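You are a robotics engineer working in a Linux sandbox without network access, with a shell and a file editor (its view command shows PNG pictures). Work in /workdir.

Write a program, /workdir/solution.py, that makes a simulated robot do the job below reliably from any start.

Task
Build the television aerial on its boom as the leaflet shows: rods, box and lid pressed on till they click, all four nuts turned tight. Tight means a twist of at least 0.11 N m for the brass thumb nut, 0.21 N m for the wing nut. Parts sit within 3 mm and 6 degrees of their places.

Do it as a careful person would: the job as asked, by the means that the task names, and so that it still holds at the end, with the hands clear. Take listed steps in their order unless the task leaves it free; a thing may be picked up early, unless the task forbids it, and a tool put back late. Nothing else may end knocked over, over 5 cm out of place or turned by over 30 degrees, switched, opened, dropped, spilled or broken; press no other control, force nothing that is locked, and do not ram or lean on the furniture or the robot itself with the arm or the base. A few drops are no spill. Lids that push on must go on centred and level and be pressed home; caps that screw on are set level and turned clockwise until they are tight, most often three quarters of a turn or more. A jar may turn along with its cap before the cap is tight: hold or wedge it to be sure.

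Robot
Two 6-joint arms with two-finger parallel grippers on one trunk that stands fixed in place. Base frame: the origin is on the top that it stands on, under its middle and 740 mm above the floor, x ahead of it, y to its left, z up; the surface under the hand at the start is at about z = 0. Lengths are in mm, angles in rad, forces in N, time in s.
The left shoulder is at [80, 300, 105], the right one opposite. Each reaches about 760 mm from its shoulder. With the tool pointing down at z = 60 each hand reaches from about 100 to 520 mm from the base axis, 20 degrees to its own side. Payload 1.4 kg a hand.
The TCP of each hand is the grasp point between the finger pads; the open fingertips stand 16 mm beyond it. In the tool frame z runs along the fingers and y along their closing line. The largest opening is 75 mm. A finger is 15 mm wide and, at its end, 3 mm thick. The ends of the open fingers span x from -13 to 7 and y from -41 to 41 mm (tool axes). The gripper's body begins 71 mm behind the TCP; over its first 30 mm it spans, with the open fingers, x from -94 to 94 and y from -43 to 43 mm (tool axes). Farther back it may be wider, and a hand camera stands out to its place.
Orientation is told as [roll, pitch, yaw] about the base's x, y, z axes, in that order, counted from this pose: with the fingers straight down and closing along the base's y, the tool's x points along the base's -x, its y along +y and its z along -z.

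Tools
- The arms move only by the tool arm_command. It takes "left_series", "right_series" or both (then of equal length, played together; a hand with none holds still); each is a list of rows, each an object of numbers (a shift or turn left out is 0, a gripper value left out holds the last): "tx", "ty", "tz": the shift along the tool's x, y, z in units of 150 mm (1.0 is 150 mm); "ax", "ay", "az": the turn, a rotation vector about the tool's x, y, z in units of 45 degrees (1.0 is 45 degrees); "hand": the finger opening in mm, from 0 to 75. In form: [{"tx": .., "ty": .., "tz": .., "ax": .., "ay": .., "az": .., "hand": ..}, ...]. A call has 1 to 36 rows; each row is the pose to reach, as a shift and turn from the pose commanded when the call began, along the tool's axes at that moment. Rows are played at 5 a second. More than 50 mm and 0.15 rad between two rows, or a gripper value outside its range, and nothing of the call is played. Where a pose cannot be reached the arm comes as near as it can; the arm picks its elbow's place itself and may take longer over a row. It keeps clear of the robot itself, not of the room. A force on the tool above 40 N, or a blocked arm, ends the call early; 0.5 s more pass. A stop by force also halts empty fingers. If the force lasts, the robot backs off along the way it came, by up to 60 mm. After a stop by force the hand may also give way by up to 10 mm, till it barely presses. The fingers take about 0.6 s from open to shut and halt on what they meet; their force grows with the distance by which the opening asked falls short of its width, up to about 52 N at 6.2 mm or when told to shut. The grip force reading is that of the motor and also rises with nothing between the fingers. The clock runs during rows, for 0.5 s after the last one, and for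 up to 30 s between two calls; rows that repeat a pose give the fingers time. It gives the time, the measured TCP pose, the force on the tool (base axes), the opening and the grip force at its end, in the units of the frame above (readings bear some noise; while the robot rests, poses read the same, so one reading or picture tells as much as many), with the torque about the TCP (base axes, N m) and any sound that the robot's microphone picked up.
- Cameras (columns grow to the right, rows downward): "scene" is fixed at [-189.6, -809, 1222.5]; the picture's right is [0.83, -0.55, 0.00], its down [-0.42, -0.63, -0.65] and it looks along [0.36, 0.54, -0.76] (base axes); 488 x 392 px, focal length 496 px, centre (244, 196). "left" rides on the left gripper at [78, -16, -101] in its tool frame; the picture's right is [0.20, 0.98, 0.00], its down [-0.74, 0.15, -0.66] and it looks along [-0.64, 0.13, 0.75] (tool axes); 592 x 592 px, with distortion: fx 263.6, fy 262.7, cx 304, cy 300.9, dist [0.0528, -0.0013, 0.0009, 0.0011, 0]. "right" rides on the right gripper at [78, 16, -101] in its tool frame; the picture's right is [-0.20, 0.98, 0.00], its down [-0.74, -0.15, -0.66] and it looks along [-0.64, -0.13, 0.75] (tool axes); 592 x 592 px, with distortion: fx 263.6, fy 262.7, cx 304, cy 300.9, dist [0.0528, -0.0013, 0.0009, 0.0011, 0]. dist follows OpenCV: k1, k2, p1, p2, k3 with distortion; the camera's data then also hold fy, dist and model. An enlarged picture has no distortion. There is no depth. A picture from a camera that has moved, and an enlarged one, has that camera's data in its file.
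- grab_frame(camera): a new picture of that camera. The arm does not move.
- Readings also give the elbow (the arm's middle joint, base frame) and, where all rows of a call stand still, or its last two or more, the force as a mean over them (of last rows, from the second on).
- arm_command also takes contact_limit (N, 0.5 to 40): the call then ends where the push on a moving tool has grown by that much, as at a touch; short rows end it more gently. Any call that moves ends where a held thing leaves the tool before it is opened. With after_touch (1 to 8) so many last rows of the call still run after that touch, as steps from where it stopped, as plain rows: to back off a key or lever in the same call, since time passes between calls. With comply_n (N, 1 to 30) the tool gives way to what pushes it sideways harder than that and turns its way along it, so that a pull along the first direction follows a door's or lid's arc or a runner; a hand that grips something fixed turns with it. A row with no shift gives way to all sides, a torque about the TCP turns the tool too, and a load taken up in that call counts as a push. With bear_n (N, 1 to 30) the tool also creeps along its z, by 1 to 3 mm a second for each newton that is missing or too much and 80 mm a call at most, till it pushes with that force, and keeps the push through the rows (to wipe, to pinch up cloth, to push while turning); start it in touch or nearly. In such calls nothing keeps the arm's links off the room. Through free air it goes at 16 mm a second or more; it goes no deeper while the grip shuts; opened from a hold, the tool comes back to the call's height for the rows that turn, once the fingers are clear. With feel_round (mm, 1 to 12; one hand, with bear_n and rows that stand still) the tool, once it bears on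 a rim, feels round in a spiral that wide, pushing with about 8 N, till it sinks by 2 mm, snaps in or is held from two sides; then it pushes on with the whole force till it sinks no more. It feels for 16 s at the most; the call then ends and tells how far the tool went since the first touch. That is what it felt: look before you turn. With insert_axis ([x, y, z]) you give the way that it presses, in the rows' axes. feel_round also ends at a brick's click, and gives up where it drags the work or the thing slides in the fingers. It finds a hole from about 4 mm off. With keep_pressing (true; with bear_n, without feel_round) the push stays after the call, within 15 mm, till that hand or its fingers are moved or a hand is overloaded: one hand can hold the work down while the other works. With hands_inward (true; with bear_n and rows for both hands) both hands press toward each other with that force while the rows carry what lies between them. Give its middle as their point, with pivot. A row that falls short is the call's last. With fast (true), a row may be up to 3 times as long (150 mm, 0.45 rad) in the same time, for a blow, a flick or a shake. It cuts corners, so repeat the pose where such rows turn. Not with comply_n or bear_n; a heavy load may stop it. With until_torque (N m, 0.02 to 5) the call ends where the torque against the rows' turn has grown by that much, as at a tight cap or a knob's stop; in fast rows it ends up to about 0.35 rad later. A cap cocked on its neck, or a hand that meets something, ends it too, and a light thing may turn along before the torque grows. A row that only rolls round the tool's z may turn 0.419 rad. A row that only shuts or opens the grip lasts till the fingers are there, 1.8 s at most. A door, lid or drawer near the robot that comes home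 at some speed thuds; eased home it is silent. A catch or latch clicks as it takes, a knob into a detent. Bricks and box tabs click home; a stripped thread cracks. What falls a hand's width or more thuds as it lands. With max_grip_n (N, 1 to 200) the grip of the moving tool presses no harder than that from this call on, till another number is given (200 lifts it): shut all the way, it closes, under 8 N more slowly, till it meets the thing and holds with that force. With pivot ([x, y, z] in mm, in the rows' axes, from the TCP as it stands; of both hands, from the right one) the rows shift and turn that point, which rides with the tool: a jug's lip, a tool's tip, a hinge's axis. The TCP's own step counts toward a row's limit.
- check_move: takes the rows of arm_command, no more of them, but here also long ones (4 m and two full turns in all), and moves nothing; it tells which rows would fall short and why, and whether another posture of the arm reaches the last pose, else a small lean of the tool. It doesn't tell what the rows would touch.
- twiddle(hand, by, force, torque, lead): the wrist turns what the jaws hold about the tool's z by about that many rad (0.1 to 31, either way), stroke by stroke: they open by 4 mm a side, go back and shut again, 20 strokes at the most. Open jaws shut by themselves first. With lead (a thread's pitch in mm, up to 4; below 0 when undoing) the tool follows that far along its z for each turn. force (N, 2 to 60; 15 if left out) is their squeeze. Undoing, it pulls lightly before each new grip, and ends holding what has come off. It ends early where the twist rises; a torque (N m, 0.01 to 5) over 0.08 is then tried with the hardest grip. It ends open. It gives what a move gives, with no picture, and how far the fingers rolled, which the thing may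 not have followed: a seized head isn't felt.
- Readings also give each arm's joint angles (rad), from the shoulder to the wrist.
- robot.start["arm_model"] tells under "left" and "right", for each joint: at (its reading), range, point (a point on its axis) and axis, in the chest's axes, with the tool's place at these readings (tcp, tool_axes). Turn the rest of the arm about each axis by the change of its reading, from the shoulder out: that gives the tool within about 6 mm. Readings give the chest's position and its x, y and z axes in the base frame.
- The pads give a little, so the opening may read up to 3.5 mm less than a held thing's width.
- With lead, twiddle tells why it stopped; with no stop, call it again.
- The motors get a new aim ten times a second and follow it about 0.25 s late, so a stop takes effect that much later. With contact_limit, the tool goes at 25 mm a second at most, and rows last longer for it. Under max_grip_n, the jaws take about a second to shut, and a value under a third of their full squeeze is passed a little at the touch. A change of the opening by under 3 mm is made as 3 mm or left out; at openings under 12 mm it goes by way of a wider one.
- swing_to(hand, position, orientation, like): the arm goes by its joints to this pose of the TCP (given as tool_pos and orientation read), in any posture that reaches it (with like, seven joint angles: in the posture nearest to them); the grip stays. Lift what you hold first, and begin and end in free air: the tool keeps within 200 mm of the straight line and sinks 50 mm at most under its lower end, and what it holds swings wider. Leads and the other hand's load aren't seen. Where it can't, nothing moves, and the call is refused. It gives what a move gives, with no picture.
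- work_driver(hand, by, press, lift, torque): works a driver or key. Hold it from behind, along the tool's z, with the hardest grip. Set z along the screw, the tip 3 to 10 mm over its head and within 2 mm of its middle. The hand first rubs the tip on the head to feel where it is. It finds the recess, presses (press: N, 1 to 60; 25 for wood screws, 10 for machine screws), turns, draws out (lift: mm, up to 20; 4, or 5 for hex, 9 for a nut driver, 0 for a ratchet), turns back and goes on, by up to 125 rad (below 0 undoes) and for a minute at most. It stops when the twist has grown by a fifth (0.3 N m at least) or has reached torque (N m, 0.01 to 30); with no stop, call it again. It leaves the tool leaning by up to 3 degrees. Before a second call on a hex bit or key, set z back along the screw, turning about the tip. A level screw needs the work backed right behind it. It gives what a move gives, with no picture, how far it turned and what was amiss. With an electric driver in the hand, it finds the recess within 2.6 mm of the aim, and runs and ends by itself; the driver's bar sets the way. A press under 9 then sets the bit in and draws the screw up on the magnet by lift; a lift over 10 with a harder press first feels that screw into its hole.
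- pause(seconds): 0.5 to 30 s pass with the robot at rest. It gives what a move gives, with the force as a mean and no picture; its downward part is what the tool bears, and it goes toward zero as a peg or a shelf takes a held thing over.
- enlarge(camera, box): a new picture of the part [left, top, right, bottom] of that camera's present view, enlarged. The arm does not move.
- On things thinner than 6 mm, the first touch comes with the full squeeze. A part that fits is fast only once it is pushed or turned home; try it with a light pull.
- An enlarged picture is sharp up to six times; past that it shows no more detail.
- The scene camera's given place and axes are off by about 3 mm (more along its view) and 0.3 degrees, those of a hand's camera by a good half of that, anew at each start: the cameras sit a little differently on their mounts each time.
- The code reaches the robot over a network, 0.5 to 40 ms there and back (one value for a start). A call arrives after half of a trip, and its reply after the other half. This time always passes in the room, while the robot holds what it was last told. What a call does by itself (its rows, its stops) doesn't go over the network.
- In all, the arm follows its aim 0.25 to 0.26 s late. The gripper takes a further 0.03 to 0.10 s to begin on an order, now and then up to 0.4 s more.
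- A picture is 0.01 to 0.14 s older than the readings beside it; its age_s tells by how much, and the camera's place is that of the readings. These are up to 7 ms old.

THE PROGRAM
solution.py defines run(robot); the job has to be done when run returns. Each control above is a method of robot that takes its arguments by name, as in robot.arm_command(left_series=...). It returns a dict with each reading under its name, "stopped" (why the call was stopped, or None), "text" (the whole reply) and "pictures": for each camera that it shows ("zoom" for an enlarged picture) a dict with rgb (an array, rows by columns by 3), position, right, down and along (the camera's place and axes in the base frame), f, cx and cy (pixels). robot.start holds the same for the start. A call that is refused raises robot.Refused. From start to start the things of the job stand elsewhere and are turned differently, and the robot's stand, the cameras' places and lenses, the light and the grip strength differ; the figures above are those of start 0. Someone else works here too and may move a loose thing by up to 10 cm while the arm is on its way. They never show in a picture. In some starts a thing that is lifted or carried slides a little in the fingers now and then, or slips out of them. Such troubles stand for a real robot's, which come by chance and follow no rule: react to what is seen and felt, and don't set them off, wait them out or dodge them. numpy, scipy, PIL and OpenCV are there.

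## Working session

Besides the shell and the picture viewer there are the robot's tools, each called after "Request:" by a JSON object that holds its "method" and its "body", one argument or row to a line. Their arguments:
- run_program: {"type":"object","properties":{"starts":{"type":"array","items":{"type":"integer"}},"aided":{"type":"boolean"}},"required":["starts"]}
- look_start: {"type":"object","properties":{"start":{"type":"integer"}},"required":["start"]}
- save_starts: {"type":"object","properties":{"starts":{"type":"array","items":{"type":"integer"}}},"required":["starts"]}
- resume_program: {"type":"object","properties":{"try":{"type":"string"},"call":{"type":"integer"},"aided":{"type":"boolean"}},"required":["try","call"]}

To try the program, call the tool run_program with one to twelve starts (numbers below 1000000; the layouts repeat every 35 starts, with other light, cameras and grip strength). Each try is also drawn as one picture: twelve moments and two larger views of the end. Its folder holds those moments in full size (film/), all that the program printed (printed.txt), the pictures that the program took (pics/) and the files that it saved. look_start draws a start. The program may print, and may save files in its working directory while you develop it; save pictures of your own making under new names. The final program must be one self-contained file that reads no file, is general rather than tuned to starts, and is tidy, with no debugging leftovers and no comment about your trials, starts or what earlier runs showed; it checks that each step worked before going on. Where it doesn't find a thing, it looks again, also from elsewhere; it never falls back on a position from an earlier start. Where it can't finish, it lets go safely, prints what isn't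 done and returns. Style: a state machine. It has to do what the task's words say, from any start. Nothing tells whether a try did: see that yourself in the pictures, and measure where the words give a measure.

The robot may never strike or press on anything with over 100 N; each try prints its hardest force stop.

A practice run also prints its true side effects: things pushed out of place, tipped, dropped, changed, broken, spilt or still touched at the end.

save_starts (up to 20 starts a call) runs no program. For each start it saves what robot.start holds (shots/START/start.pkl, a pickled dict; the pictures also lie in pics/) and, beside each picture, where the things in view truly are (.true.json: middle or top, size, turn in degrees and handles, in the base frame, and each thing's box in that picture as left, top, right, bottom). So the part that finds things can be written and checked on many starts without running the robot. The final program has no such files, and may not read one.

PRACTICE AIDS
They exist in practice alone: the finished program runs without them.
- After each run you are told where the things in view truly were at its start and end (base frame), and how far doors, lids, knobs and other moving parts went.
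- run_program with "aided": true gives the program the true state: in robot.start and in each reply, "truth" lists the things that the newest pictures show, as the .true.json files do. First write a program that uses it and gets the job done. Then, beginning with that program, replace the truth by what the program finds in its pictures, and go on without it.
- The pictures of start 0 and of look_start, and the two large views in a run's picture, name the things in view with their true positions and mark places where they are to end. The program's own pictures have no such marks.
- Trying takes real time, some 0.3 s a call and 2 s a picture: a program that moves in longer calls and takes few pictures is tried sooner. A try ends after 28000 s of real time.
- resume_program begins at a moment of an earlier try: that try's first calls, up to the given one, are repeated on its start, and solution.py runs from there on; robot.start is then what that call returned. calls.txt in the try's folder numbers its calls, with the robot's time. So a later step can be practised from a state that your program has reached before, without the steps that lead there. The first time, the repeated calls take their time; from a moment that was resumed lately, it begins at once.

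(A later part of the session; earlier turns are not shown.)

```bash
cd /workdir && cat src/i_grasp.py src/k_mount.py
```

```text
# ---------------------------------------------------------------------------
# Grasps, and chains of them that bring a part from where it lies to its seat
# ---------------------------------------------------------------------------

SLACK = 7.0                                  # between each open finger and the part
HOVER = 55.0                                 # how far behind a grasp the hand stops to look


@dataclass(eq=False)
class Grasp:
    pose: np.ndarray        # the tool, in the part's frame
    width: float
    cost: float             # 0 for a sure grasp
    mounts: bool = False    # whether the part can be put in its seat with it


def closing_axes(axis, angle):
    """Tool axes that close along this axis, pointing down (or along y) and then turned about it."""
    way = rot(axis * angle * DEG) @ (Y if axis[2] else -Z)
    return np.array([cross(axis, way), axis, way]).T


def pinches(axis, width, spot, beyond, angles, cost=0.0, mounts=False):
    """Grasps whose fingertips reach so far beyond a spot, from these directions (degrees)."""
    return [Grasp(pose(spot, closing_axes(axis, angle)) @ shift(0, 0, beyond - TIP), width,
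                  cost + mounts * abs(angle) / 60, mounts) for angle in angles]


def scoops(rest, axis, width, spot, tilts, cost=0.0):
    """Grasps of a spot that lies so low that the fingertips have to go right down to the table."""
    grasps, tips = [], fingers(width).points
    for sign, tilt in itertools.product((1, -1), tilts):
        R = closing_axes((sign * rest[:3, :3] @ axis).round(2), tilt)
        heights = tips @ R[2]
        foot = np.average(tips @ R.T, 0, np.exp(heights.min() - heights))
        grasps.append(Grasp(inv(rest) @ pose((*(carry(rest, spot) - foot)[:2], 0.3 - heights.min()), R), width, cost))
    return grasps


def span(kind, G, margin=0.5):
    """How far to either side of the tool the part reaches, where the fingers pass."""
    x, y, z = carry(inv(G), kind.fine_skin).T
    between = y[(z < TIP + margin) & (x < 5.7 + margin) & (x > 0.9 * (z - TIP) - 5.1 - margin)]
    return np.abs(between).max(initial=0)


def rod_grasps(half):
    around = np.arange(0, 360, 15)
    grasps = pinches(Y, 16, (0, 0, 8), 3, (-30, -20, -10, 0, 10, 20, 30), mounts=True)
    grasps += pinches(Y, 16, (0, 0, 8), 4, (-45, 45), 0.3)
    grasps += pinches(X, 24, (0, 0, 5), -5, [s * a for s in (1, -1) for a in (38, 43, 48, 53, 128, 135, 142)], 0.2)
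    for s in (1, -1):
        grasps += pinches(X * s, 24, (0, 0, 15.5), 3, around[4:9], 0.4) + pinches(X * s, 24, (0, 0, -5.5), 3, around[16:21], 0.4)
        for axis, x in itertools.product((Y, Z), (26, half - 16)):
            grasps += pinches(axis, 6, (s * x, 0, 5), 4, [a for a in around if abs(math.cos(a * DEG)) > 0.65], 0.5 + x / 100)
    return grasps


def grasp_table():
    upright, tilted, around = (-30, -20, -10, 0, 10, 20, 30), (-48, -40, 40, 48), np.arange(0, 360, 15)
    table = {
        ROD: rod_grasps(64), REFLECTOR: rod_grasps(115),
        BLOCK: pinches(X, 18, (0, 0, 7), 4, upright, mounts=True) + pinches(X, 18, (0, 0, 7), 3, (150, 180, 210), 0.3)
        + [g for y in (26, -26) for axis, width in ((X, 20), (Z, 22))
           for g in pinches(axis, width, (0, y, 11), 5, (*around, -50, 50), 0.5)]
        + pinches(Y, 72, (0, 0, 11), 4, around, 2),
        STRAP: pinches(X, 18, (0, 0, 14), 6, upright, mounts=True) + pinches(X, 18, (0, 0, 14), 5, tilted, 0.2)
        + pinches(X, 18, (0, 0, 12), 2, (150, 180, 210), 0.3) + pinches(Y, 72, (0, 0, 2), 4, around, 2),
        WING_NUT: pinches(X, 30, (0, 0, 17.5), 3.5, (0,), mounts=True) + pinches(X, 30, (0, 0, 17.5), 4, around, 0.3)
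        + scoops(WING_NUT.rests[1], X, 30, (0, 0, 17.5), (-47, -44, -30, -15, 0, 15, 30, 36, 38), 0.3),
        BASE: pinches(Y, 35.6, (0, 0, 7), 2.6, (-8, 0, 8), mounts=True) + pinches(Y, 43, (0, 0, 1.5), 5, around, 0.5)
        + pinches(X, 47.8, (0, 0, 17), 3, around, 1) + pinches(X, 23.6, (0, 0, -7), 3, around, 1),
        DIPOLE: [g for s in (1, -1) for g in pinches(Y * s, 13.8, (0, 0, 22), 5, upright, mounts=True)
                 + pinches(Y * s, 13.8, (0, 0, 22), 5, tilted, 0.3) + pinches(X * s, 23.6, (0, 0, 23), 5, around, 0.5)
                 + pinches(X * s, 23.6, (0, 0, 4), 3, around, 0.8)],
        BOARD: pinches(Y, 14.4, (0, 0, 7), 2.5, (-20, -10, 0, 10, 20), mounts=True)
        + pinches(Y, 14.4, (0, 0, 8), 2, (-48, -40, -30, 30, 40, 48), 0.4) + pinches(X, 12, (0, 0, 8), 2, upright + tilted, 0.4)
        + pinches(X, 58, (0, 0, 1), 4, around, 1) + pinches(Y, 22, (0, 0, 1), 4, around, 1),
        THUMB_NUT: pinches(X, 14, (0, 0, 17), 6.5, (0,), mounts=True) + pinches(X, 14, (0, 0, 9), 3, (*around, -40, 40), 0.3),
        LID: pinches(Y, 43, (0, 0, 30), 2.5, (0,), mounts=True) + pinches(Y, 43, (0, 0, 20), 5, around, 0.3)
        + pinches(Z, 35, (0, 0, 17.5), -8, around, 0.5)}
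    return {kind: [g for g in grasps if 0 < span(kind, g.pose) < g.width / 2 + 0.6] for kind, grasps in table.items()}


GRASPS = grasp_table()


def opening_for(width):
    return min(75, round(width + 2 * SLACK))


def awkwardness(margin):
    """The cost of a posture with this margin to the joints' ends."""
    return np.where(margin > 0.004, np.clip(1 - margin / 0.15, 0, 1) ** 2, np.inf)


def access_cost(around, T, opening, rise=30.0, back=HOVER):
    """How awkward it is to bring the open hand to these poses, along itself or from above."""
    poses = np.array([T, T @ shift(0, 0, -15), T @ shift(0, 0, -back), shift(0, 0, rise) @ T])
    q, margin = around.arm.solve(poses)
    cost = awkwardness(margin.min(0))
    able = np.isfinite(cost)
    tips = around.tight.clearance(hand_points(opening)[0], poses[:, able]).min(0)
    bulk = around.bulk_clearance(q[:, able], poses[:, able], opening).min(0)
    cost[able] += np.where((tips > 0) & (bulk > 3), np.clip(1 - bulk / 14, 0, 1) ** 2, np.inf)
    return cost


def setting_down(kind, rest, G, width, lenient=False):
    """The pose in which a part that is held so can be let go to settle at a rest, and its tilt from there.

    The part is tilted about the closing line if the hand would meet the table otherwise; leniently, also raised a little."""
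    tips, body = hand_points(opening_for(width))
    rock = (kind.rock if rest is kind.rests[0] else 0.001) + 3.1 * DEG * lenient
    for drop, tilt in itertools.product((0, 1.5, 3.5) if lenient else (0,), sorted(np.arange(-30, 31, 3) * DEG, key=abs)):
        if abs(tilt) <= rock:
            P = turn((rest @ G)[:3, 1], tilt) @ rest
            P[2, 3] += drop - carry(P, kind.shape.points)[:, 2].min()
            if carry(P @ G, tips)[:, 2].min() > 0 and carry(P @ G, body)[:, 2].min() > 5:
                return P, abs(tilt) + 0.1 * drop
    return None, 0.0


@functools.lru_cache(None)
def hands_at_rests(kind):
    """For each rest: the grasps that clear the table, as their numbers, tool poses and the tilts that they need."""
    table = []
    for rest in kind.rests:
        rows = []
        for (i, grasp), twin in itertools.product(enumerate(GRASPS[kind]), kind.twins[::1 + len(kind.twins) // 8]):
            P, tilt = setting_down(kind, rest, twin @ grasp.pose, grasp.width)
            if P is not None:
                rows.append((i, P @ twin @ grasp.pose, tilt))
        table.append([np.array(column) for column in zip(*rows)])
    return table


@dataclass
class Hold:
    """One way to put a hand round a part."""
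    arm: Arm
    grasp: Grasp            # None for shut fingers that drag the part
    tool: np.ndarray
    opening: int
    cost: float

    def follow(self, part, P):
        """The part has been found at a new pose: move the hold with it, but not into the table."""
        part.pose, self.tool = P, P @ inv(part.pose) @ self.tool
        floor = np.clip(carry(P, part.kind.shape.points)[:, 2].min(), -4, 3)
        self.tool[2, 3] += max(0.0, floor + 0.3 - carry(self.tool, hand_points(self.opening)[0])[:, 2].min())


class Planner:
    """Finds the cheapest chain of grasps from where a part lies to its seat, setting it down between them.

    A table of costs has a column for each arm and grasp.  The costs at the places for setting down
    are first guessed from the arms' reach, and worked out in full where a chain makes use of them."""
    REGRASP = 1.2
    SKEWS = [(yaw, side) for yaw in (0, 15, -15, 30, -30, 42, -42) for side in (0, 10, -10)]

    def __init__(self, cell, part, seat):
        self.cell, self.part, self.kind, self.seat = cell, part, part.kind, seat
        self.grasps = GRASPS[part.kind]
        self.around = [cell.obstacles(arm, part) for arm in cell.arms]
        self.own = np.tile([grasp.cost for grasp in self.grasps], 2)
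        self.last = self.row(self.holds(seat.pose(cell.boom), [grasp.mounts for grasp in self.grasps], self.SKEWS[:1], seat.entry + 8, 20))
        self.places, self.checked = [], set()
        self.put = self.take = np.zeros((0, len(self.own)))

    def row(self, holds):
        return np.array([holds[column].cost if column in holds else np.inf for column in range(len(self.own))])

    def best_holds(self, numbers, tools, widths, costs, *room):
        """Of these tool poses, the best for each arm and grasp."""
        holds, openings = {}, np.array([opening_for(width) for width in widths])
        for T in self.cell.failed_holds:
            costs = costs + 0.7 * (np.linalg.norm((tools - T)[:, :3] * (30, 30, 30, 1), axis=(1, 2)) < 20)
        for (k, around), opening in itertools.product(enumerate(self.around), np.unique(openings).tolist()):
            chosen = np.flatnonzero(openings == opening)
            for j, cost in zip(chosen, access_cost(around, tools[chosen], opening, *room) + costs[chosen]):
                column = k * len(self.grasps) + numbers[j]
                if cost < (holds[column].cost if column in holds else np.inf):
                    holds[column] = Hold(around.arm, self.grasps[numbers[j]], tools[j], opening, cost)
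        return holds

    def holds(self, P, allowed, skews, *room):
        """The holds of the part at a pose.  A hand that comes askew squares the part as it shuts."""
        options = []
        for i, twin in itertools.product(np.flatnonzero(allowed), self.kind.twins):
            grasp = self.grasps[i]
            T = P @ twin @ grasp.pose
            pinch, level_way = carry(T, (0, 0, TIP - 4)), unit(cross(T[:3, 1], Z))
            for yaw, side in skews if T[2, 2] < -0.5 else ():
                tool = pose(pinch, rot(Z * yaw * DEG) @ rot(level_way * side * DEG)) @ pose(-pinch) @ T
                options.append((i, tool, abs(yaw) / 25 + abs(side) / 12))
        if not options:
            return {}
        numbers, tools, costs = (np.array(column) for column in zip(*options))
        able = np.max([around.arm.solve(tools)[1] for around in self.around], axis=0) > 0
        able &= (tools[:, 2, :3] @ hand_points(20)[1].T).min(1) + tools[:, 2, 3] > 0
        widths = np.array([max(self.grasps[i].width, 2 * span(self.kind, inv(P) @ T) if cost and ok else 0)
                           for i, T, cost, ok in zip(numbers, tools, costs, able)])
        able &= (widths < 58) | (costs == 0)
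        widths = np.where(costs > 0, 4 * np.ceil(widths / 4), widths)
        return self.best_holds(numbers[able], tools[able], widths[able], costs[able], *room)

    def free_spots(self):
        """Roomy spots of the table, within easy reach."""
        heights = self.around[0].tight
        room = cv2.distanceTransform((heights.cells[::5, ::5] == 0).astype(np.uint8), cv2.DIST_L2, 3) * 5
        xy = np.stack(np.mgrid[:room.shape[0], :room.shape[1]], -1) * 5 + heights.CORNER
        reach = np.min([np.abs(np.linalg.norm(xy - arm.base[:2], axis=2) - 290) for arm in self.cell.arms], axis=0)
        (near, _), (right, left) = WORK_AREA
        x, y = np.moveaxis(xy - self.cell.boom[:2, 3], -1, 0)
        room = np.minimum(room, np.maximum(np.abs(x) - np.where(np.abs(y - 130) < 80, 130, 80), np.abs(y) - 300))
        merit = np.minimum(room, 80) * (reach < 125) * (x > near + 50) * (y > right + 50) * (y < left - 50) - reach / 8
        spots = []
        while len(spots) < 12 and merit.max() > 20:
            spots.append(xy.reshape(-1, 2)[np.argmax(merit)])
            merit[np.linalg.norm(xy - spots[-1], axis=2) < 75] = 0
        return spots

    def add_places(self):
        """Add poses for setting the part down, with hopeful costs."""
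        frames = [shift(*spot, 0) @ turn(Z, yaw * DEG) for spot in self.free_spots() for yaw in range(0, 360, 30)]
        for number, (rest, columns) in enumerate(zip(self.kind.rests, hands_at_rests(self.kind))):
            steady = norm(self.kind.settled(rest)[2] - rest[2]) < 0.01
            fits = [F for F in frames if self.around[0].loose.clearance(self.kind.skin, F @ rest) > -0.5]
            if not (columns and fits and steady):
                continue
            numbers, tools, tilts = columns
            T = np.array(fits)[:, None] @ tools
            put, take = np.full((2, len(fits), len(self.own)), np.inf)
            for k, around in enumerate(self.around):
                costs = awkwardness(around.arm.solve(T @ shift(0, 0, -HOVER / 2))[1])
                for j, column in enumerate(k * len(self.grasps) + numbers):
                    put[:, column] = np.minimum(put[:, column], costs[:, j] + 2 * tilts[j])
                    take[:, column] = np.minimum(take[:, column], costs[:, j] + (np.inf if tilts[j] else 0))
            ends = np.array([self.part.core, self.seat.pose(self.cell.boom)[:3, 3]])
            self.places += [(F, number, np.linalg.norm(ends - F[:3, 3], axis=1).sum() / 1500) for F in fits]
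            self.put, self.take = np.r_[self.put, put], np.r_[self.take, take]

    def check(self, index):
        """Work out the costs at one place in full."""
        frame, number, _ = self.places[index]
        numbers, tools, tilts = hands_at_rests(self.kind)[number]
        widths = np.array([self.grasps[i].width for i in numbers])
        self.put[index] = self.row(self.best_holds(numbers, frame @ tools, widths, 2 * tilts))
        self.take[index] = np.where(np.isfinite(self.take[index]), self.put[index], np.inf)
        self.checked.add(index)

    def values(self):
        """The cost of the rest of the chain: from each hold, and from each place."""
        held, fixed = self.last, self.REGRASP + np.array([place[2] for place in self.places])
        for _ in range(4):
            lying = fixed + (self.take + self.own + held).min(1)
            held = np.minimum(self.last, (self.put + lying[:, None]).min(0, initial=np.inf))
        return held, lying

    def chain(self, first):
        """The cheapest chain that begins with these costs: its cost, its first column, and its places."""
        while True:
            held, lying = self.values()
            column = start = np.argmin(first + held)
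            cost, places = first[start] + held[start], []
            while np.isfinite(cost) and held[column] < self.last[column] and len(places) < 5:
                places.append(np.argmin(self.put[:, column] + lying))
                column = np.argmin(self.take[places[-1]] + self.own + held)
            if self.checked.issuperset(places):
                return cost, start, places
            for index in set(places) - self.checked:
                self.check(index)

    def first_hold(self):
        """The cost of the chain, and the hold to begin it with, or None if there is no chain."""
        best = (math.inf, None)
        for skews, enough in ((self.SKEWS[:1], self.REGRASP), (self.SKEWS[:1], 4.4), (self.SKEWS, math.inf)):
            if enough > self.REGRASP and not self.places:
                self.add_places()
            holds = self.holds(self.part.pose, np.ones(len(self.grasps)), skews)
            cost, column, _ = self.chain(self.row(holds) + self.own)
            if cost < best[0]:
                best = cost, holds[column]
            if best[0] < enough:
                break
        return best

    def destination(self, arm, G, width, opening):
        """Where best to set down the part, which is held so: the part's pose there, or None."""
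        if not self.places:
            self.add_places()
        around = self.around[self.cell.arms.index(arm)]
        frames, numbers = np.array([place[0] for place in self.places]), np.array([place[1] for place in self.places])
        costs, poses = np.full(len(frames), np.inf), frames.copy()
        for (number, rest), twin in itertools.product(enumerate(self.kind.rests), self.kind.twins):
            P, tilt = setting_down(self.kind, rest, twin @ G, width, True)
            if P is not None:
                chosen = np.flatnonzero(numbers == number)
                cost = access_cost(around, frames[chosen] @ P @ twin @ G, opening) + 2 * tilt
                better = chosen[cost < costs[chosen]]
                poses[better], costs[chosen] = frames[better] @ P @ twin, np.minimum(costs[chosen], cost)
        while True:
            total = costs + self.values()[1]
            best = np.argmin(total)
            if best in self.checked or total[best] == np.inf:
                return poses[best] if total[best] < np.inf else None
            self.check(best)


def find_pull(cell, part):
    """A place for the shut fingers behind a part, and the way along which they can drag it to a handier spot."""
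    kind, tips, best = part.kind, hand_points(0)[0], (math.inf, None, None)
    balance, shadow = carry(part.pose, kind.balance) * (1, 1, 0), carry(part.pose, kind.skin) * (1, 1, 0)
    surroundings = balance + np.vstack([circle((0, 0, 0), Z, kind.spread + r) for r in (12, 25, 45)])
    heights = cell.obstacles(cell.arms[0], part).tight

    def badness(way):
        far = min(norm(balance + way - arm.base) for arm in cell.arms)
        return max(far - 450, 200 - far, 0) / 60 + 4 * np.mean(heights.above(surroundings + way) < 0)

    ways = [length * rot(Z * angle * DEG) @ X for angle in range(0, 360, 20) for length in (35, 60, 90)]
    ways = [way for way in ways if badness(way) < badness(0) - 0.2
            and heights.above(shadow + np.linspace(15 * unit(way), way, 8)[:, None]).min() >= 0]
    for way, arm in itertools.product(sorted(ways, key=badness)[:6], cell.arms):
        around, heading = cell.obstacles(arm, part), math.atan2(*(balance - arm.base)[1::-1])
        for lean, roll in itertools.product((0, 0.3, 0.6, 0.8, 0.9, 1.0, 1.1), (0, 1.57, -1.57)):
            R = tool_axes(heading, lean, roll)
            T = pose(balance + 3 * Z - R @ (0, 0, TIP), R)
            T[2, 3] += 3 - carry(T, tips)[:, 2].min()
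            while arm.solve(T)[1] > 0 and kind.shape.distance(carry(inv(part.pose) @ T, tips)).min() < 5:
                T = pose(-3 * unit(way)) @ T
            cost = access_cost(around, np.array([pose(way * k / 6) @ T for k in range(7)]), 0).max() + badness(way) + lean / 2
            if cost < best[0]:
                best = cost, Hold(arm, None, T, 0, cost), way
    return best[1:]


# ---------------------------------------------------------------------------
# Bringing a held part onto its seat
# ---------------------------------------------------------------------------

FIRST_ROLL = -1.75                           # rad: the wrist's roll when it begins to turn a nut


class Search:
    """How likely the way in lies at each offset from where the pictures show it."""
    GRID = np.stack(np.mgrid[-3:3.1:0.25, -3:3.1:0.25], -1).reshape(-1, 2)
    CATCH = 0.9                              # mm by which a part may miss, and still go in

    def __init__(self):
        self.odds = (1 + (self.GRID ** 2).sum(1) / 2) ** -2.5

    def catches(self, across, axes=(1, 1)):
        return 0.85 / (1 + (np.linalg.norm((self.GRID - across) * axes, axis=-1) / self.CATCH) ** 6)

    def best(self):
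        return self.GRID[np.argmax(self.catches(self.GRID[:, None]) @ self.odds)]

    def missed(self, across, axes=(1, 1)):
        self.odds = self.odds * (1 - self.catches(across, axes))


class Fitter:
    """Is guided by pictures that show both the part and what it goes on.  boom is the boom's pose as this arm meets it."""

    def __init__(self, cell, load, seat):
        self.cell, self.load, self.arm, self.seat, self.boom = cell, load, load.arm, seat, cell.boom
        self.twin, self.arm.heard = np.eye(4), ""

    def can_reach(self):
        """Choose which way round the part goes on.  Returns whether the hand can take it there, held as it is."""
        seat, twins = self.seat, self.load.kind.twins
        if seat.fixing == "screws":
            twins = [turn(Z, yaw * DEG) for yaw in range(0, 360, 5)]
        lowest = 0.0 if seat.fixing == "clicks" else 2.5
        tools = np.array([seat.pose(self.cell.boom) @ shift(0, 0, lowest) @ twin @ self.load.G for twin in twins])
        costs = access_cost(self.cell.obstacles(self.arm), tools, self.load.opening, seat.entry + 5, 20)
        if seat.fixing == "screws":
            costs += 5 * np.abs(self.arm.roll(self.arm.solve(tools)[0]) - FIRST_ROLL)
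        self.twin = twins[np.argmin(costs)]
        return np.isfinite(costs.min())

    def tool_at(self, height):
        """The tool's pose with the part so high above its seat."""
        return self.seat.pose(self.boom) @ shift(0, 0, height) @ self.twin @ self.load.G

    def offset(self):
        """The nudge of the part's key point from its place, along the boom's axes."""
        key = shift(*self.seat.key)
        return gap(key, inv(self.seat.pose(self.boom)) @ self.arm.pose @ inv(self.load.G) @ inv(self.twin) @ key)

    @property
    def height(self):
        return self.offset()[2]

    def slopes(self):
        """How the offset changes with each joint."""
        key = carry(self.load.part.pose @ inv(self.twin), self.seat.key)
        return np.kron(np.eye(2), self.boom[:3, :3].T) @ lever(key - self.arm.pose[:3, 3]) @ self.arm.jacobian(self.arm.q)

    def find_boom(self, view, doubt, guide=None):
        hidden_by = [(self.load.kind.shape, self.load.part.pose), self.load.hand()]
        found = self.cell.find_boom_at(self.seat, view, self.boom, doubt, hidden_by, guide)
        self.boom = self.boom if found is None else found
        return found is not None

    def look_close(self, doubt_mm=1.2):
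        seat = np.clip(self.load.kind.skin, (-42, -42, -15), (42, 42, 0))
        if self.load.kind in (BASE, REFLECTOR, ROD):
            seat = np.r_[seat, [(0, -50, 0), (0, 42, 0)]]
        view = self.arm.look(np.r_[self.load.close_up(), carry(self.seat.pose(self.boom), seat)], 1.1)
        if not self.load.examine(view, [self.load.G], 0.6, 1.0):
            self.load.check()
        on_base = self.load.kind in (DIPOLE, BOARD, THUMB_NUT)
        if doubt_mm > 2 or not on_base:
            self.find_boom(view, trust((doubt_mm, doubt_mm, 0.1), 0.1))
        if on_base:
            self.find_boom(view, trust((1.0, 1.0, 0.1), 0.1), BASE)

    def hover(self):
        """Carry the part to above its seat, and look at both."""
        points = carry(self.seat.pose(self.boom), self.load.kind.skin)
        self.load.carry_to(self.tool_at(max(self.seat.entry + 14, 8 - self.cell.obstacles(self.arm).loose.above(points).min())))
        self.load.check()
        if not any(self.find_boom(self.arm.look(), trust(mm, 0.6)) for mm in (2.0, 5.0)):
            raise Trouble("the boom does not show under the hand")

    def steer(self, across, height):
        """Move the key point by the fewest joints: the wrist's for the side, the shoulder's for the height."""
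        off, J = self.offset(), self.slopes()
        miss = np.r_[np.subtract(across, off[:2]), height - off[2], -off[5]]
        miss[2:] *= np.abs(miss[2:]) > (1.2, 0.009 if self.seat.fixing != "screws" else np.inf)
        joints = [3, 4] + [1] * bool(miss[2]) + [5] * bool(miss[3])
        rows = [0, 1] + [2] * bool(miss[2]) + [5] * bool(miss[3])
        steps = np.zeros(6)
        steps[joints] = np.linalg.solve(J[np.ix_(rows, joints)], miss[np.minimum(rows, 3)])
        self.load.moved(self.arm.inch(steps))
        return np.abs(steps).max() > JUMP / 2

    def shoulder_step(self, height):
        """The shoulder alone raises or lowers the part nearly on its line."""
        return np.eye(6)[1] * (height - self.height) / self.slopes()[2, 1]

    def line_up(self, across):
        """Hold the part just above its entry, so that it will come down this far beside the middle."""
        entry = self.seat.entry
        for doubt_mm in (2.5, 1.2, 1.2, 1.2, 1.2):
            self.look_close(doubt_mm)
            off, drift = self.offset(), self.slopes()[:2, 1] / self.slopes()[2, 1]
            if norm(off[3:5]) > 0.06:
                self.load.move(self.tool_at(entry + 3.5), step_mm=4, step_rad=0.03)
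                continue
            close = norm(off[:2] - (off[2] - entry) * drift - across) < 0.45 and off[2] > entry
            if close and (abs(off[5]) < 0.015 or self.seat.fixing == "screws") or not self.steer(across + 2.5 * drift, entry + 2.5):
                return

    def enter(self):
        """Get the part onto its studs or into its hole, and down to its stop.

        A picture tells depth worst.  Where the part lands on the entry's rim, its height is known from that touch."""
        entry, stop, lifted, search = self.seat.entry, self.seat.stop, 0.0, Search()
        self.load.move(self.tool_at(entry + 3), step_mm=4, step_rad=0.03)
        for _ in range(14):
            self.line_up(search.best())
            self.load.moved(self.arm.follow(self.arm.q + np.outer((0.5, 1), self.shoulder_step(entry - 5.5))))
            self.look_close()
            if self.height > entry - 2.8 and "snap" not in self.arm.heard:
                lift = np.clip(lifted + self.height + 0.4 - entry, -2, 2) - lifted
                sight = carry(self.arm.pose, self.arm.mount[:3, 3]) - self.seat.pose(self.boom)[:3, 3] - entry * Z
                self.boom, lifted = pose(sight * lift / sight[2]) @ self.boom, lifted + lift
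                search.missed(self.offset()[:2])
                self.load.moved(self.arm.inch(self.shoulder_step(entry + 2.5)))
                continue
            self.load.move(self.tool_at(stop - 2), step_mm=3)
            self.look_close()
            if self.height < stop + 2.8 or "snap" in self.arm.heard:
                return
            search.missed(self.offset()[:2], (0, 1) if self.seat.fixing == "clicks" else (1, 1))
            self.load.move(self.tool_at(entry + 3), step_mm=3)
        raise Trouble(f"the {self.load.kind.name} does not go on")

    def press(self):
        """Returns whether the part has clicked home."""
        return "snap" in self.arm.heard or self.arm.press(self.tool_at(self.height))
```

```bash
cd /workdir && cat src/g_parts.py src/l_screw.py
```

```text
# ---------------------------------------------------------------------------
# The kinds of parts, and telling them in a picture
# ---------------------------------------------------------------------------

DENSITY = {"metal": 2.7, "steel": 7.8, "brass": 8.5}
HALF_TURN = turn(Z, math.pi)


class Kind:
    """core: height of the middle of its bulk; spread: how far from there it is still thick;
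    spins: in how many equal steps it can be turned about its z and be the same;
    rock: from how great a tilt it falls back to standing upright, with room to spare."""

    def __init__(self, name, shape, count, colour, core, spread, spins=2, rock=7):
        self.name, self.shape, self.count, self.colour, self.rock = name, shape, count, colour, rock * DEG
        self.core, self.spread = core * Z, spread
        self.twins = [turn(Z, 2 * math.pi * k / spins) for k in range(spins)]
        self.skin, self.fine_skin = shape.skin(4), shape.skin(1.5)
        masses = [piece.volume * DENSITY.get(piece.tone, 1.2) for piece in shape.pieces]
        self.balance = np.average([piece.points.mean(0) for piece in shape.pieces], 0, masses)
        self.rests = self.find_rests()

    def find_rests(self):
        """The poses in which the part stays lying on a table, with its core over the origin."""
        points, rests, downs = self.shape.points, [], []
        planes = np.unique(ConvexHull(points).equations.round(3), axis=0)
        for *down, offset in planes[np.argsort(planes[:, 2])]:
            down = unit(down)
            T = pose(R=rot(X * math.pi if down[2] > 0.9999 else unit(cross(down, -Z)) * angle_between(down, -Z)))
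            P, balance = carry(T, points), carry(T, self.balance)
            foot = P[P[:, 2] < P[:, 2].min() + 0.15, :2] - balance[:2]
            steady = cv2.pointPolygonTest(cv2.convexHull(foot.astype(np.float32)), (0, 0), True)
            if steady > 0.1 * (balance[2] - P[:, 2].min()) and all(angle_between(down, d) > 0.2 for d in downs):
                downs += [twin[:3, :3] @ down for twin in self.twins]
                rests.append(shift(*-carry(T, self.core)[:2], -P[:, 2].min()) @ T)
        return rests

    def dropped(self, T, view, floor):
        """The pose of rest on the floor that looks most like T in the view."""
        rest = self.settled(T, floor)
        core = carry(rest, self.core)
        return pose(view.ground(view.project(carry(T, self.core)), core[2]) - core) @ rest

    def settled(self, T, floor=0.0):
        """The pose of rest on the floor that is nearest to T."""
        twin, rest = max(itertools.product(self.twins, self.rests), key=lambda pair: (T @ pair[0])[2, :3] @ pair[1][2, :3])
        M = (T @ twin)[:3, :3] @ rest[:3, :3].T
        yaw = math.atan2(M[1, 0] - M[0, 1], M[0, 0] + M[1, 1])
        return shift(*carry(T, self.core)[:2], floor) @ turn(Z, yaw) @ rest @ inv(twin)


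ROD = Kind("rod", rod_shape(63.5, "black"), 8, "grey", 5, 14)
REFLECTOR = Kind("reflector", rod_shape(114.5, "red"), 1, "red", 5, 14)
BLOCK = Kind("clamp block", block_shape(), 1, "grey", 11, 30)
STRAP = Kind("strap", strap_shape(), 1, "grey", 6, 32)
WING_NUT = Kind("wing nut", wing_nut_shape(), 2, "grey", 9, 15, rock=25)
THUMB_NUT = Kind("thumb nut", thumb_nut_shape(), 2, "yellow", 8.5, 9, spins=20)
BASE = Kind("box base", base_shape(), 1, "yellow", 5, 25)
DIPOLE = Kind("dipole", dipole_shape(), 1, "grey", 14, 14, spins=1)
DIPOLE.rests.append(np.eye(4))               # level, on its wooden step
BOARD = Kind("board", board_shape(), 1, "green", 3, 22)
LID = Kind("lid", lid_shape(), 1, "yellow", 17.5, 25)
UNKNOWN = Kind("unknown thing", Shape(tube((0, 0, 0), (0, 0, 30), 15, "black")), 0, "any", 8, 0, spins=20)
KINDS = (BLOCK, STRAP, WING_NUT, BASE, DIPOLE, BOARD, THUMB_NUT, LID, REFLECTOR, ROD)


@dataclass(eq=False)
class Part:
    kind: Kind
    pose: np.ndarray
    score: float = 0.0
    detail: float = 0.0     # pixels to a millimetre, when it was last seen
    held: bool = False
    mounted: bool = False

    @property
    def core(self):
        return carry(self.pose, self.kind.core)


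@dataclass
class Spot:
    """A patch of a picture that is not bare table, round its thickest point."""
    middle: np.ndarray
    pixels: np.ndarray
    thickness: float        # mm
    colour: str
    place: np.ndarray


def disc(radius):
    return cv2.getStructuringElement(cv2.MORPH_ELLIPSE, (2 * max(1, round(radius)) + 1,) * 2)


def find_spots(view, ignored, wooden):
    """The patches that differ from the table and are thicker than a rod's tube, the thickest first.

    Where the wooden step shows, only a patch's colour counts."""
    samples = view.colour[::8, ::8][ignored[::8, ::8] == 0]
    if len(samples) < 100:
        return []
    off = view.colour - np.median(samples, axis=0)
    grid = (np.stack(np.meshgrid(np.arange(16), np.arange(16)), -1) + 0.5) * view.size / 16
    depths = carry(inv(view.pose), view.ground(grid, 9))[..., 2].astype(np.float32)
    pixel = cv2.resize(depths, view.size.tolist()) / view.f[0]
    odd = (view.sharpness > 0.04) | (np.abs(off[..., 2]) > 0.14) | (np.abs(off[..., 1]) > 0.16)
    odd &= (wooden == 0) | (np.abs(off[..., 1] - 0.1) > 0.17) | (off[..., 2] > 0.2)
    odd = cv2.morphologyEx(odd.astype(np.uint8), cv2.MORPH_CLOSE, disc(2))
    gaps = cv2.connectedComponents(1 - odd, connectivity=4)[1]
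    odd = (odd | (np.bincount(gaps.ravel(), pixel.ravel() ** 2) < 200)[gaps]) & (ignored == 0)
    thickness = 2 * (cv2.distanceTransform(odd, cv2.DIST_L2, 5) - 2) * pixel
    labels, spots = cv2.connectedComponents(odd)[1], []
    while thickness.max() > 8:
        row, column = np.unravel_index(np.argmax(thickness), thickness.shape)
        v, u = np.nonzero(labels == labels[row, column])
        away, thick = np.hypot(u - column, v - row) * pixel[row, column], thickness[row, column]
        _, red, yellow = off[v, u][away < thick / 2 + 6].T
        shares = {"red": 2 * np.mean(red > 0.4), "green": np.mean(red < -0.35), "yellow": np.mean(yellow > 0.2), "grey": 0.15}
        spots.append(Spot(np.array([column, row]), np.c_[u, v][away < 26], thick, max(shares, key=shares.get),
                          view.ground((column, row), 9)))
        thickness[v[away < 14 + thick / 2], u[away < 14 + thick / 2]] = 0
    return spots


def fit_lying(kind, T, view, blockers, floor, reach=2.5, count=150):
    """Fit a part that lies about as T tells; if that fails, let it lean on a blocker that it touches."""
    rest, spreads = kind.settled(T, floor), np.geomspace(reach, 0.3, 6)
    flat = fit(kind.shape, rest, [view], trust((8, 8, 1.2), (0.7, 0.7, 10)), blockers, spreads, count=count)
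    if flat.score > 0.75 or all(shape.distance(carry(inv(place) @ T, kind.skin)).min() > 4 for shape, place in blockers):
        return flat
    expected = T if carry(T, kind.shape.points)[:, 2].min() > floor + 10 else rest
    leaning = fit(kind.shape, T, [view], trust((8, 8, 4), 10), blockers, np.geomspace(1.5 * reach, 0.3, 10), expected, count)
    sunk = carry(leaning.pose, kind.shape.points)[:, 2].min() < -4
    return flat if sunk or leaning.score < flat.score + 0.1 else leaning


def explains(kind, found, view, spot):
    """How well a fitted part accounts for a spot: by its own edges, by covering the spot, and by the spot's edges."""
    u, v = spot.pixels.T
    shown = cv2.dilate(view.cover(solids_of(kind.shape, found.pose)), disc(4))
    drawn = np.zeros(view.size[::-1], np.uint8)
    uv = np.rint(view.project(carry(found.pose, outline(kind.shape, found.pose, view, count=500).points))).astype(int)
    drawn[uv[:, 1], uv[:, 0]] = 1
    edges = np.average(cv2.dilate(drawn, disc(3))[v, u], weights=(view.sharpness[v, u] > 0.045) + 1e-6)
    return found.score * (0.4 + 0.4 * shown[v, u].mean() + 0.2 * edges) * min(1.0, found.seen / 60) * shown[tuple(spot.middle[::-1])]


def recognise(view, spot, kinds, blockers, floor):
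    """The parts that may be what shows at a spot, the likeliest first.  kinds gives each kind's odds."""
    guesses = []
    for kind in kinds:
        for number, rest in enumerate(kind.rests):
            at = shift(*view.ground(spot.middle, floor + carry(rest, kind.core)[2])[:2], floor)
            fine = np.linspace(-15, 15, 3 + int(kind.shape.radius / 7))[:-1] * DEG
            for yaw in np.arange(0, 360 / (min(len(kind.twins), 12) if rest[2, 2] ** 2 > 0.99 else 1), 30) * DEG:
                line = outline(kind.shape, at @ turn(Z, yaw) @ rest, view, count=70)
                if len(line.points) > 20:
                    swept = [sweep(line, at @ turn(Z, yaw + a) @ rest, view, kind.spread, 1.2) for a in fine]
                    guesses.append((*max(swept, key=lambda item: item[0]), kind, number))
    parts, tried = [], []
    for _, shifted, kind, number in sorted(guesses, key=lambda guess: -guess[0]):
        if tried.count((kind, number)) < 2 and sum(k is kind for k, _ in tried) < 3:
            tried.append((kind, number))
            found = fit_lying(kind, kind.dropped(swung(view, *shifted), view, floor), view, blockers, floor)
            likely = kinds[kind] * (0.9 if found.pose[2, 2] < -0.5 else 1.0)
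            parts.append(Part(kind, found.pose, likely * explains(kind, found, view, spot)))
    return sorted(parts, key=lambda part: -part.score)


@dataclass(eq=False)
class Seat:
    """Where a part belongs, and how it is fixed there: "rests", "clicks" or "screws"."""
    kind: Kind
    place: tuple            # from the middle of the boom's top
    fixing: str
    entry: float            # how far above its seat the part first meets what guides it
    stop: float = 0.0       # how far above its seat the part comes to rest before it is fixed
    key: tuple = (0, 0, 0)  # the point of the part that has to be aligned
    part: Part = None       # once it may no longer be lifted off
    fixed: bool = False     # a click has been heard, or a tight nut's twist has been felt
    done: bool = False

    def pose(self, boom):
        return boom @ shift(0, 0, BOOM_TOP) @ shift(*self.place)


def seats():
    """In the order of the leaflet."""
    clamp = np.mean(STUDS)
    return [Seat(BLOCK, (0, clamp, 0), "rests", 44),
            Seat(STRAP, (0, clamp, 22), "rests", 22),
            *[Seat(WING_NUT, (0, y, 26), "screws", 18, 6) for y in STUDS],
            Seat(BASE, (0, BOX_HOLE, 0), "clicks", 11, 1),
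            Seat(DIPOLE, (0, BOX_HOLE + 35.4, 0.4), "rests", 18, key=(0, -35.4, 8.6)),
            Seat(BOARD, (0, BOX_HOLE, 13.8), "rests", 13.2),
            *[Seat(THUMB_NUT, (x, BOX_HOLE, 15.9), "screws", 11.1, 5.3) for x in TERMINALS],
            Seat(LID, (0, BOX_HOLE, 3), "clicks", 6, 1),
            Seat(REFLECTOR, (0, REFLECTOR_HOLE, 0), "clicks", 11, 1),
            *[Seat(ROD, (0, y, 0), "clicks", 11, 1) for y in ROD_HOLES]]


# ---------------------------------------------------------------------------
# Turning a nut tight
# ---------------------------------------------------------------------------

@dataclass
class Thread:
    pitch: float            # mm
    tight: float            # N m, as the task asks
    behind: float           # rad by which the pads lag the nut, so that their squeeze helps to turn it


THREADS = {WING_NUT: Thread(1.0, 0.21, 0.13), THUMB_NUT: Thread(0.7, 0.11, 0.0)}


class Winder:
    """Turns a nut that is on its stud, stroke by stroke.  nut is its pose as this arm meets it."""

    def __init__(self, cell, arm, seat):
        self.cell, self.arm, self.seat, self.kind, self.thread = cell, arm, seat, seat.kind, THREADS[seat.kind]
        self.grasp = next(grasp for grasp in GRASPS[seat.kind] if grasp.mounts)
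        self.opening = self.grasp.width + 11
        self.nut = self.upright(seat.part.pose)
        self.G = inv(self.nut) @ arm.pose
        self.wanted = 1.35 * self.thread.tight + STIFFNESS[5] * np.clip(arm.friction[5], 0.007, 0.016)   # as read

    @staticmethod
    def upright(T):
        return shift(0, 0, T[2, 3]) @ level(T)

    def twist(self):
        return self.arm.reply[self.arm.side + "_torque"][2]

    def turned(self, angle):
        return self.nut @ shift(0, 0, -self.thread.pitch * angle / (2 * math.pi)) @ turn(Z, -angle)

    def room(self):
        """The turns, from here to the end of the wrist's roll."""
        turns = np.arange(0.13, 4.4, 0.13)
        q, margin = self.arm.solve(np.array([self.turned(a) @ self.G for a in turns]))
        return turns[np.cumprod((margin > 0.0) & (self.arm.roll(q) < -FIRST_ROLL + 0.2)) > 0]

    def wind(self, turns, **options):
        """Turn the nut clockwise, bearing on it lightly.  Returns why the robot stopped early, or None."""
        path = self.arm.solve(np.array([self.turned(a) @ self.G for a in turns]))[0]
        stopped = self.arm.follow(path, push=-2.5 * Z, **options)
        short = (gap(self.turned(turns[-1]) @ self.G, self.arm.pose)[5] + 0.3) % (2 * math.pi) - 0.3
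        self.nut = self.turned(turns[-1] - short)
        return stopped

    def regrip(self, force, behind):
        """Let go of the nut, turn the hand back as far as it goes, and take hold again."""
        arm, G = self.arm, turn(Z, behind) @ self.grasp.pose
        arm.grip(self.opening)
        now = gap(self.nut @ G, arm.pose)[5]
        backs = np.arange(-0.5, 0.75, 1 / len(self.kind.twins)) * 2 * math.pi
        rolls = arm.roll(arm.q) - 0.92 * (backs - now)
        q, margin = arm.solve(np.array([self.nut @ turn(Z, back) @ G for back in backs]))
        back = backs[(margin > 0) & (arm.roll(q) > FIRST_ROLL - 0.2) & (np.abs(arm.roll(q) - rolls) < 1)].max()
        turns = np.linspace(now, back, 3 + int(abs(back - now) / 0.13))[1:]
        rises = np.minimum(4, 8 * np.minimum(np.abs(turns - now), np.abs(back - turns)))
        path = [self.nut @ shift(0, 0, rise) @ turn(Z, a) @ G for a, rise in zip(turns, rises)]
        stopped = arm.follow(arm.solve(np.array(path))[0])
        self.nut = self.nut @ turn(Z, back)
        self.look()
        arm.settle(self.nut @ G, 2.2)
        arm.grip(0, max_grip_n=force)
        self.G = inv(self.nut) @ arm.pose
        if stopped or abs(arm.opening - self.grasp.width + 1) > 3:
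            raise Trouble(f"the fingers did not shut on the {self.kind.name}")

    def come_down(self):
        """Bring the open hand from free air round a nut that has been let go, and take hold."""
        arm = self.arm
        twin = max(self.kind.twins, key=lambda twin: arm.solve(self.nut @ twin @ self.grasp.pose)[1])
        self.nut = self.nut @ twin
        self.cell.travel(arm, arm.solve(shift(0, 0, 30) @ self.nut @ self.grasp.pose)[0], hand=self.opening)
        self.look()
        if arm.glide(self.nut @ self.grasp.pose, step_mm=6):
            raise Trouble(f"the fingers met something at the {self.kind.name}")
        self.regrip(GRIP, 0.0)

    def look(self):
        view = self.arm.look(carry(self.nut, self.kind.skin), 1.6)
        doubt = np.linalg.inv(trust((1.5, 1.5, 1.0), (0.7, 0.7, 6 if self.kind is WING_NUT else 0.1)))
        found = seek(self.kind.shape, self.nut, view, doubt, self.cell.blockers(self.arm, self.seat.part))
        if found.score > 0.5:
            self.nut = self.upright(found.pose)

    def tighten(self):
        """Turn by small steps with the hardest grip.  Returns the greatest twist that has been read."""
        self.regrip(200, self.thread.behind)
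        twists = [0.0, 0.0]
        for angle in np.arange(0.06, min(self.room()[-1], 1.6), 0.06):
            q = self.arm.solve(self.turned(angle) @ self.G)[0]
            if self.arm.send([q + self.arm.strain(q, -2.5 * Z) - self.arm.droop] * 2):
                break
            twists.append(self.twist())
            means = np.convolve(twists, np.ones(3) / 3, "valid")
            if means[-1] > self.wanted or means[-1] < 0.7 * means.max() > 0.7 * self.thread.tight:
                break
        self.nut = self.turned(-gap(self.nut @ self.G, self.arm.pose)[5])
        self.arm.send([self.arm.motors - self.arm.droop])
        return np.convolve(twists + [0], np.ones(3) / 3, "valid").max()

    def run_down(self):
        for _ in range(40):
            turns = self.room()
            stopped = len(turns) and self.wind(turns, until_torque=0.5 * self.thread.tight)
            if (stopped or self.twist() > 0.7 * self.thread.tight) and self.tighten() > self.wanted - 0.03:
                return
            self.regrip(GRIP, self.thread.behind / 2)
        raise Trouble(f"the {self.kind.name} does not get tight")
```

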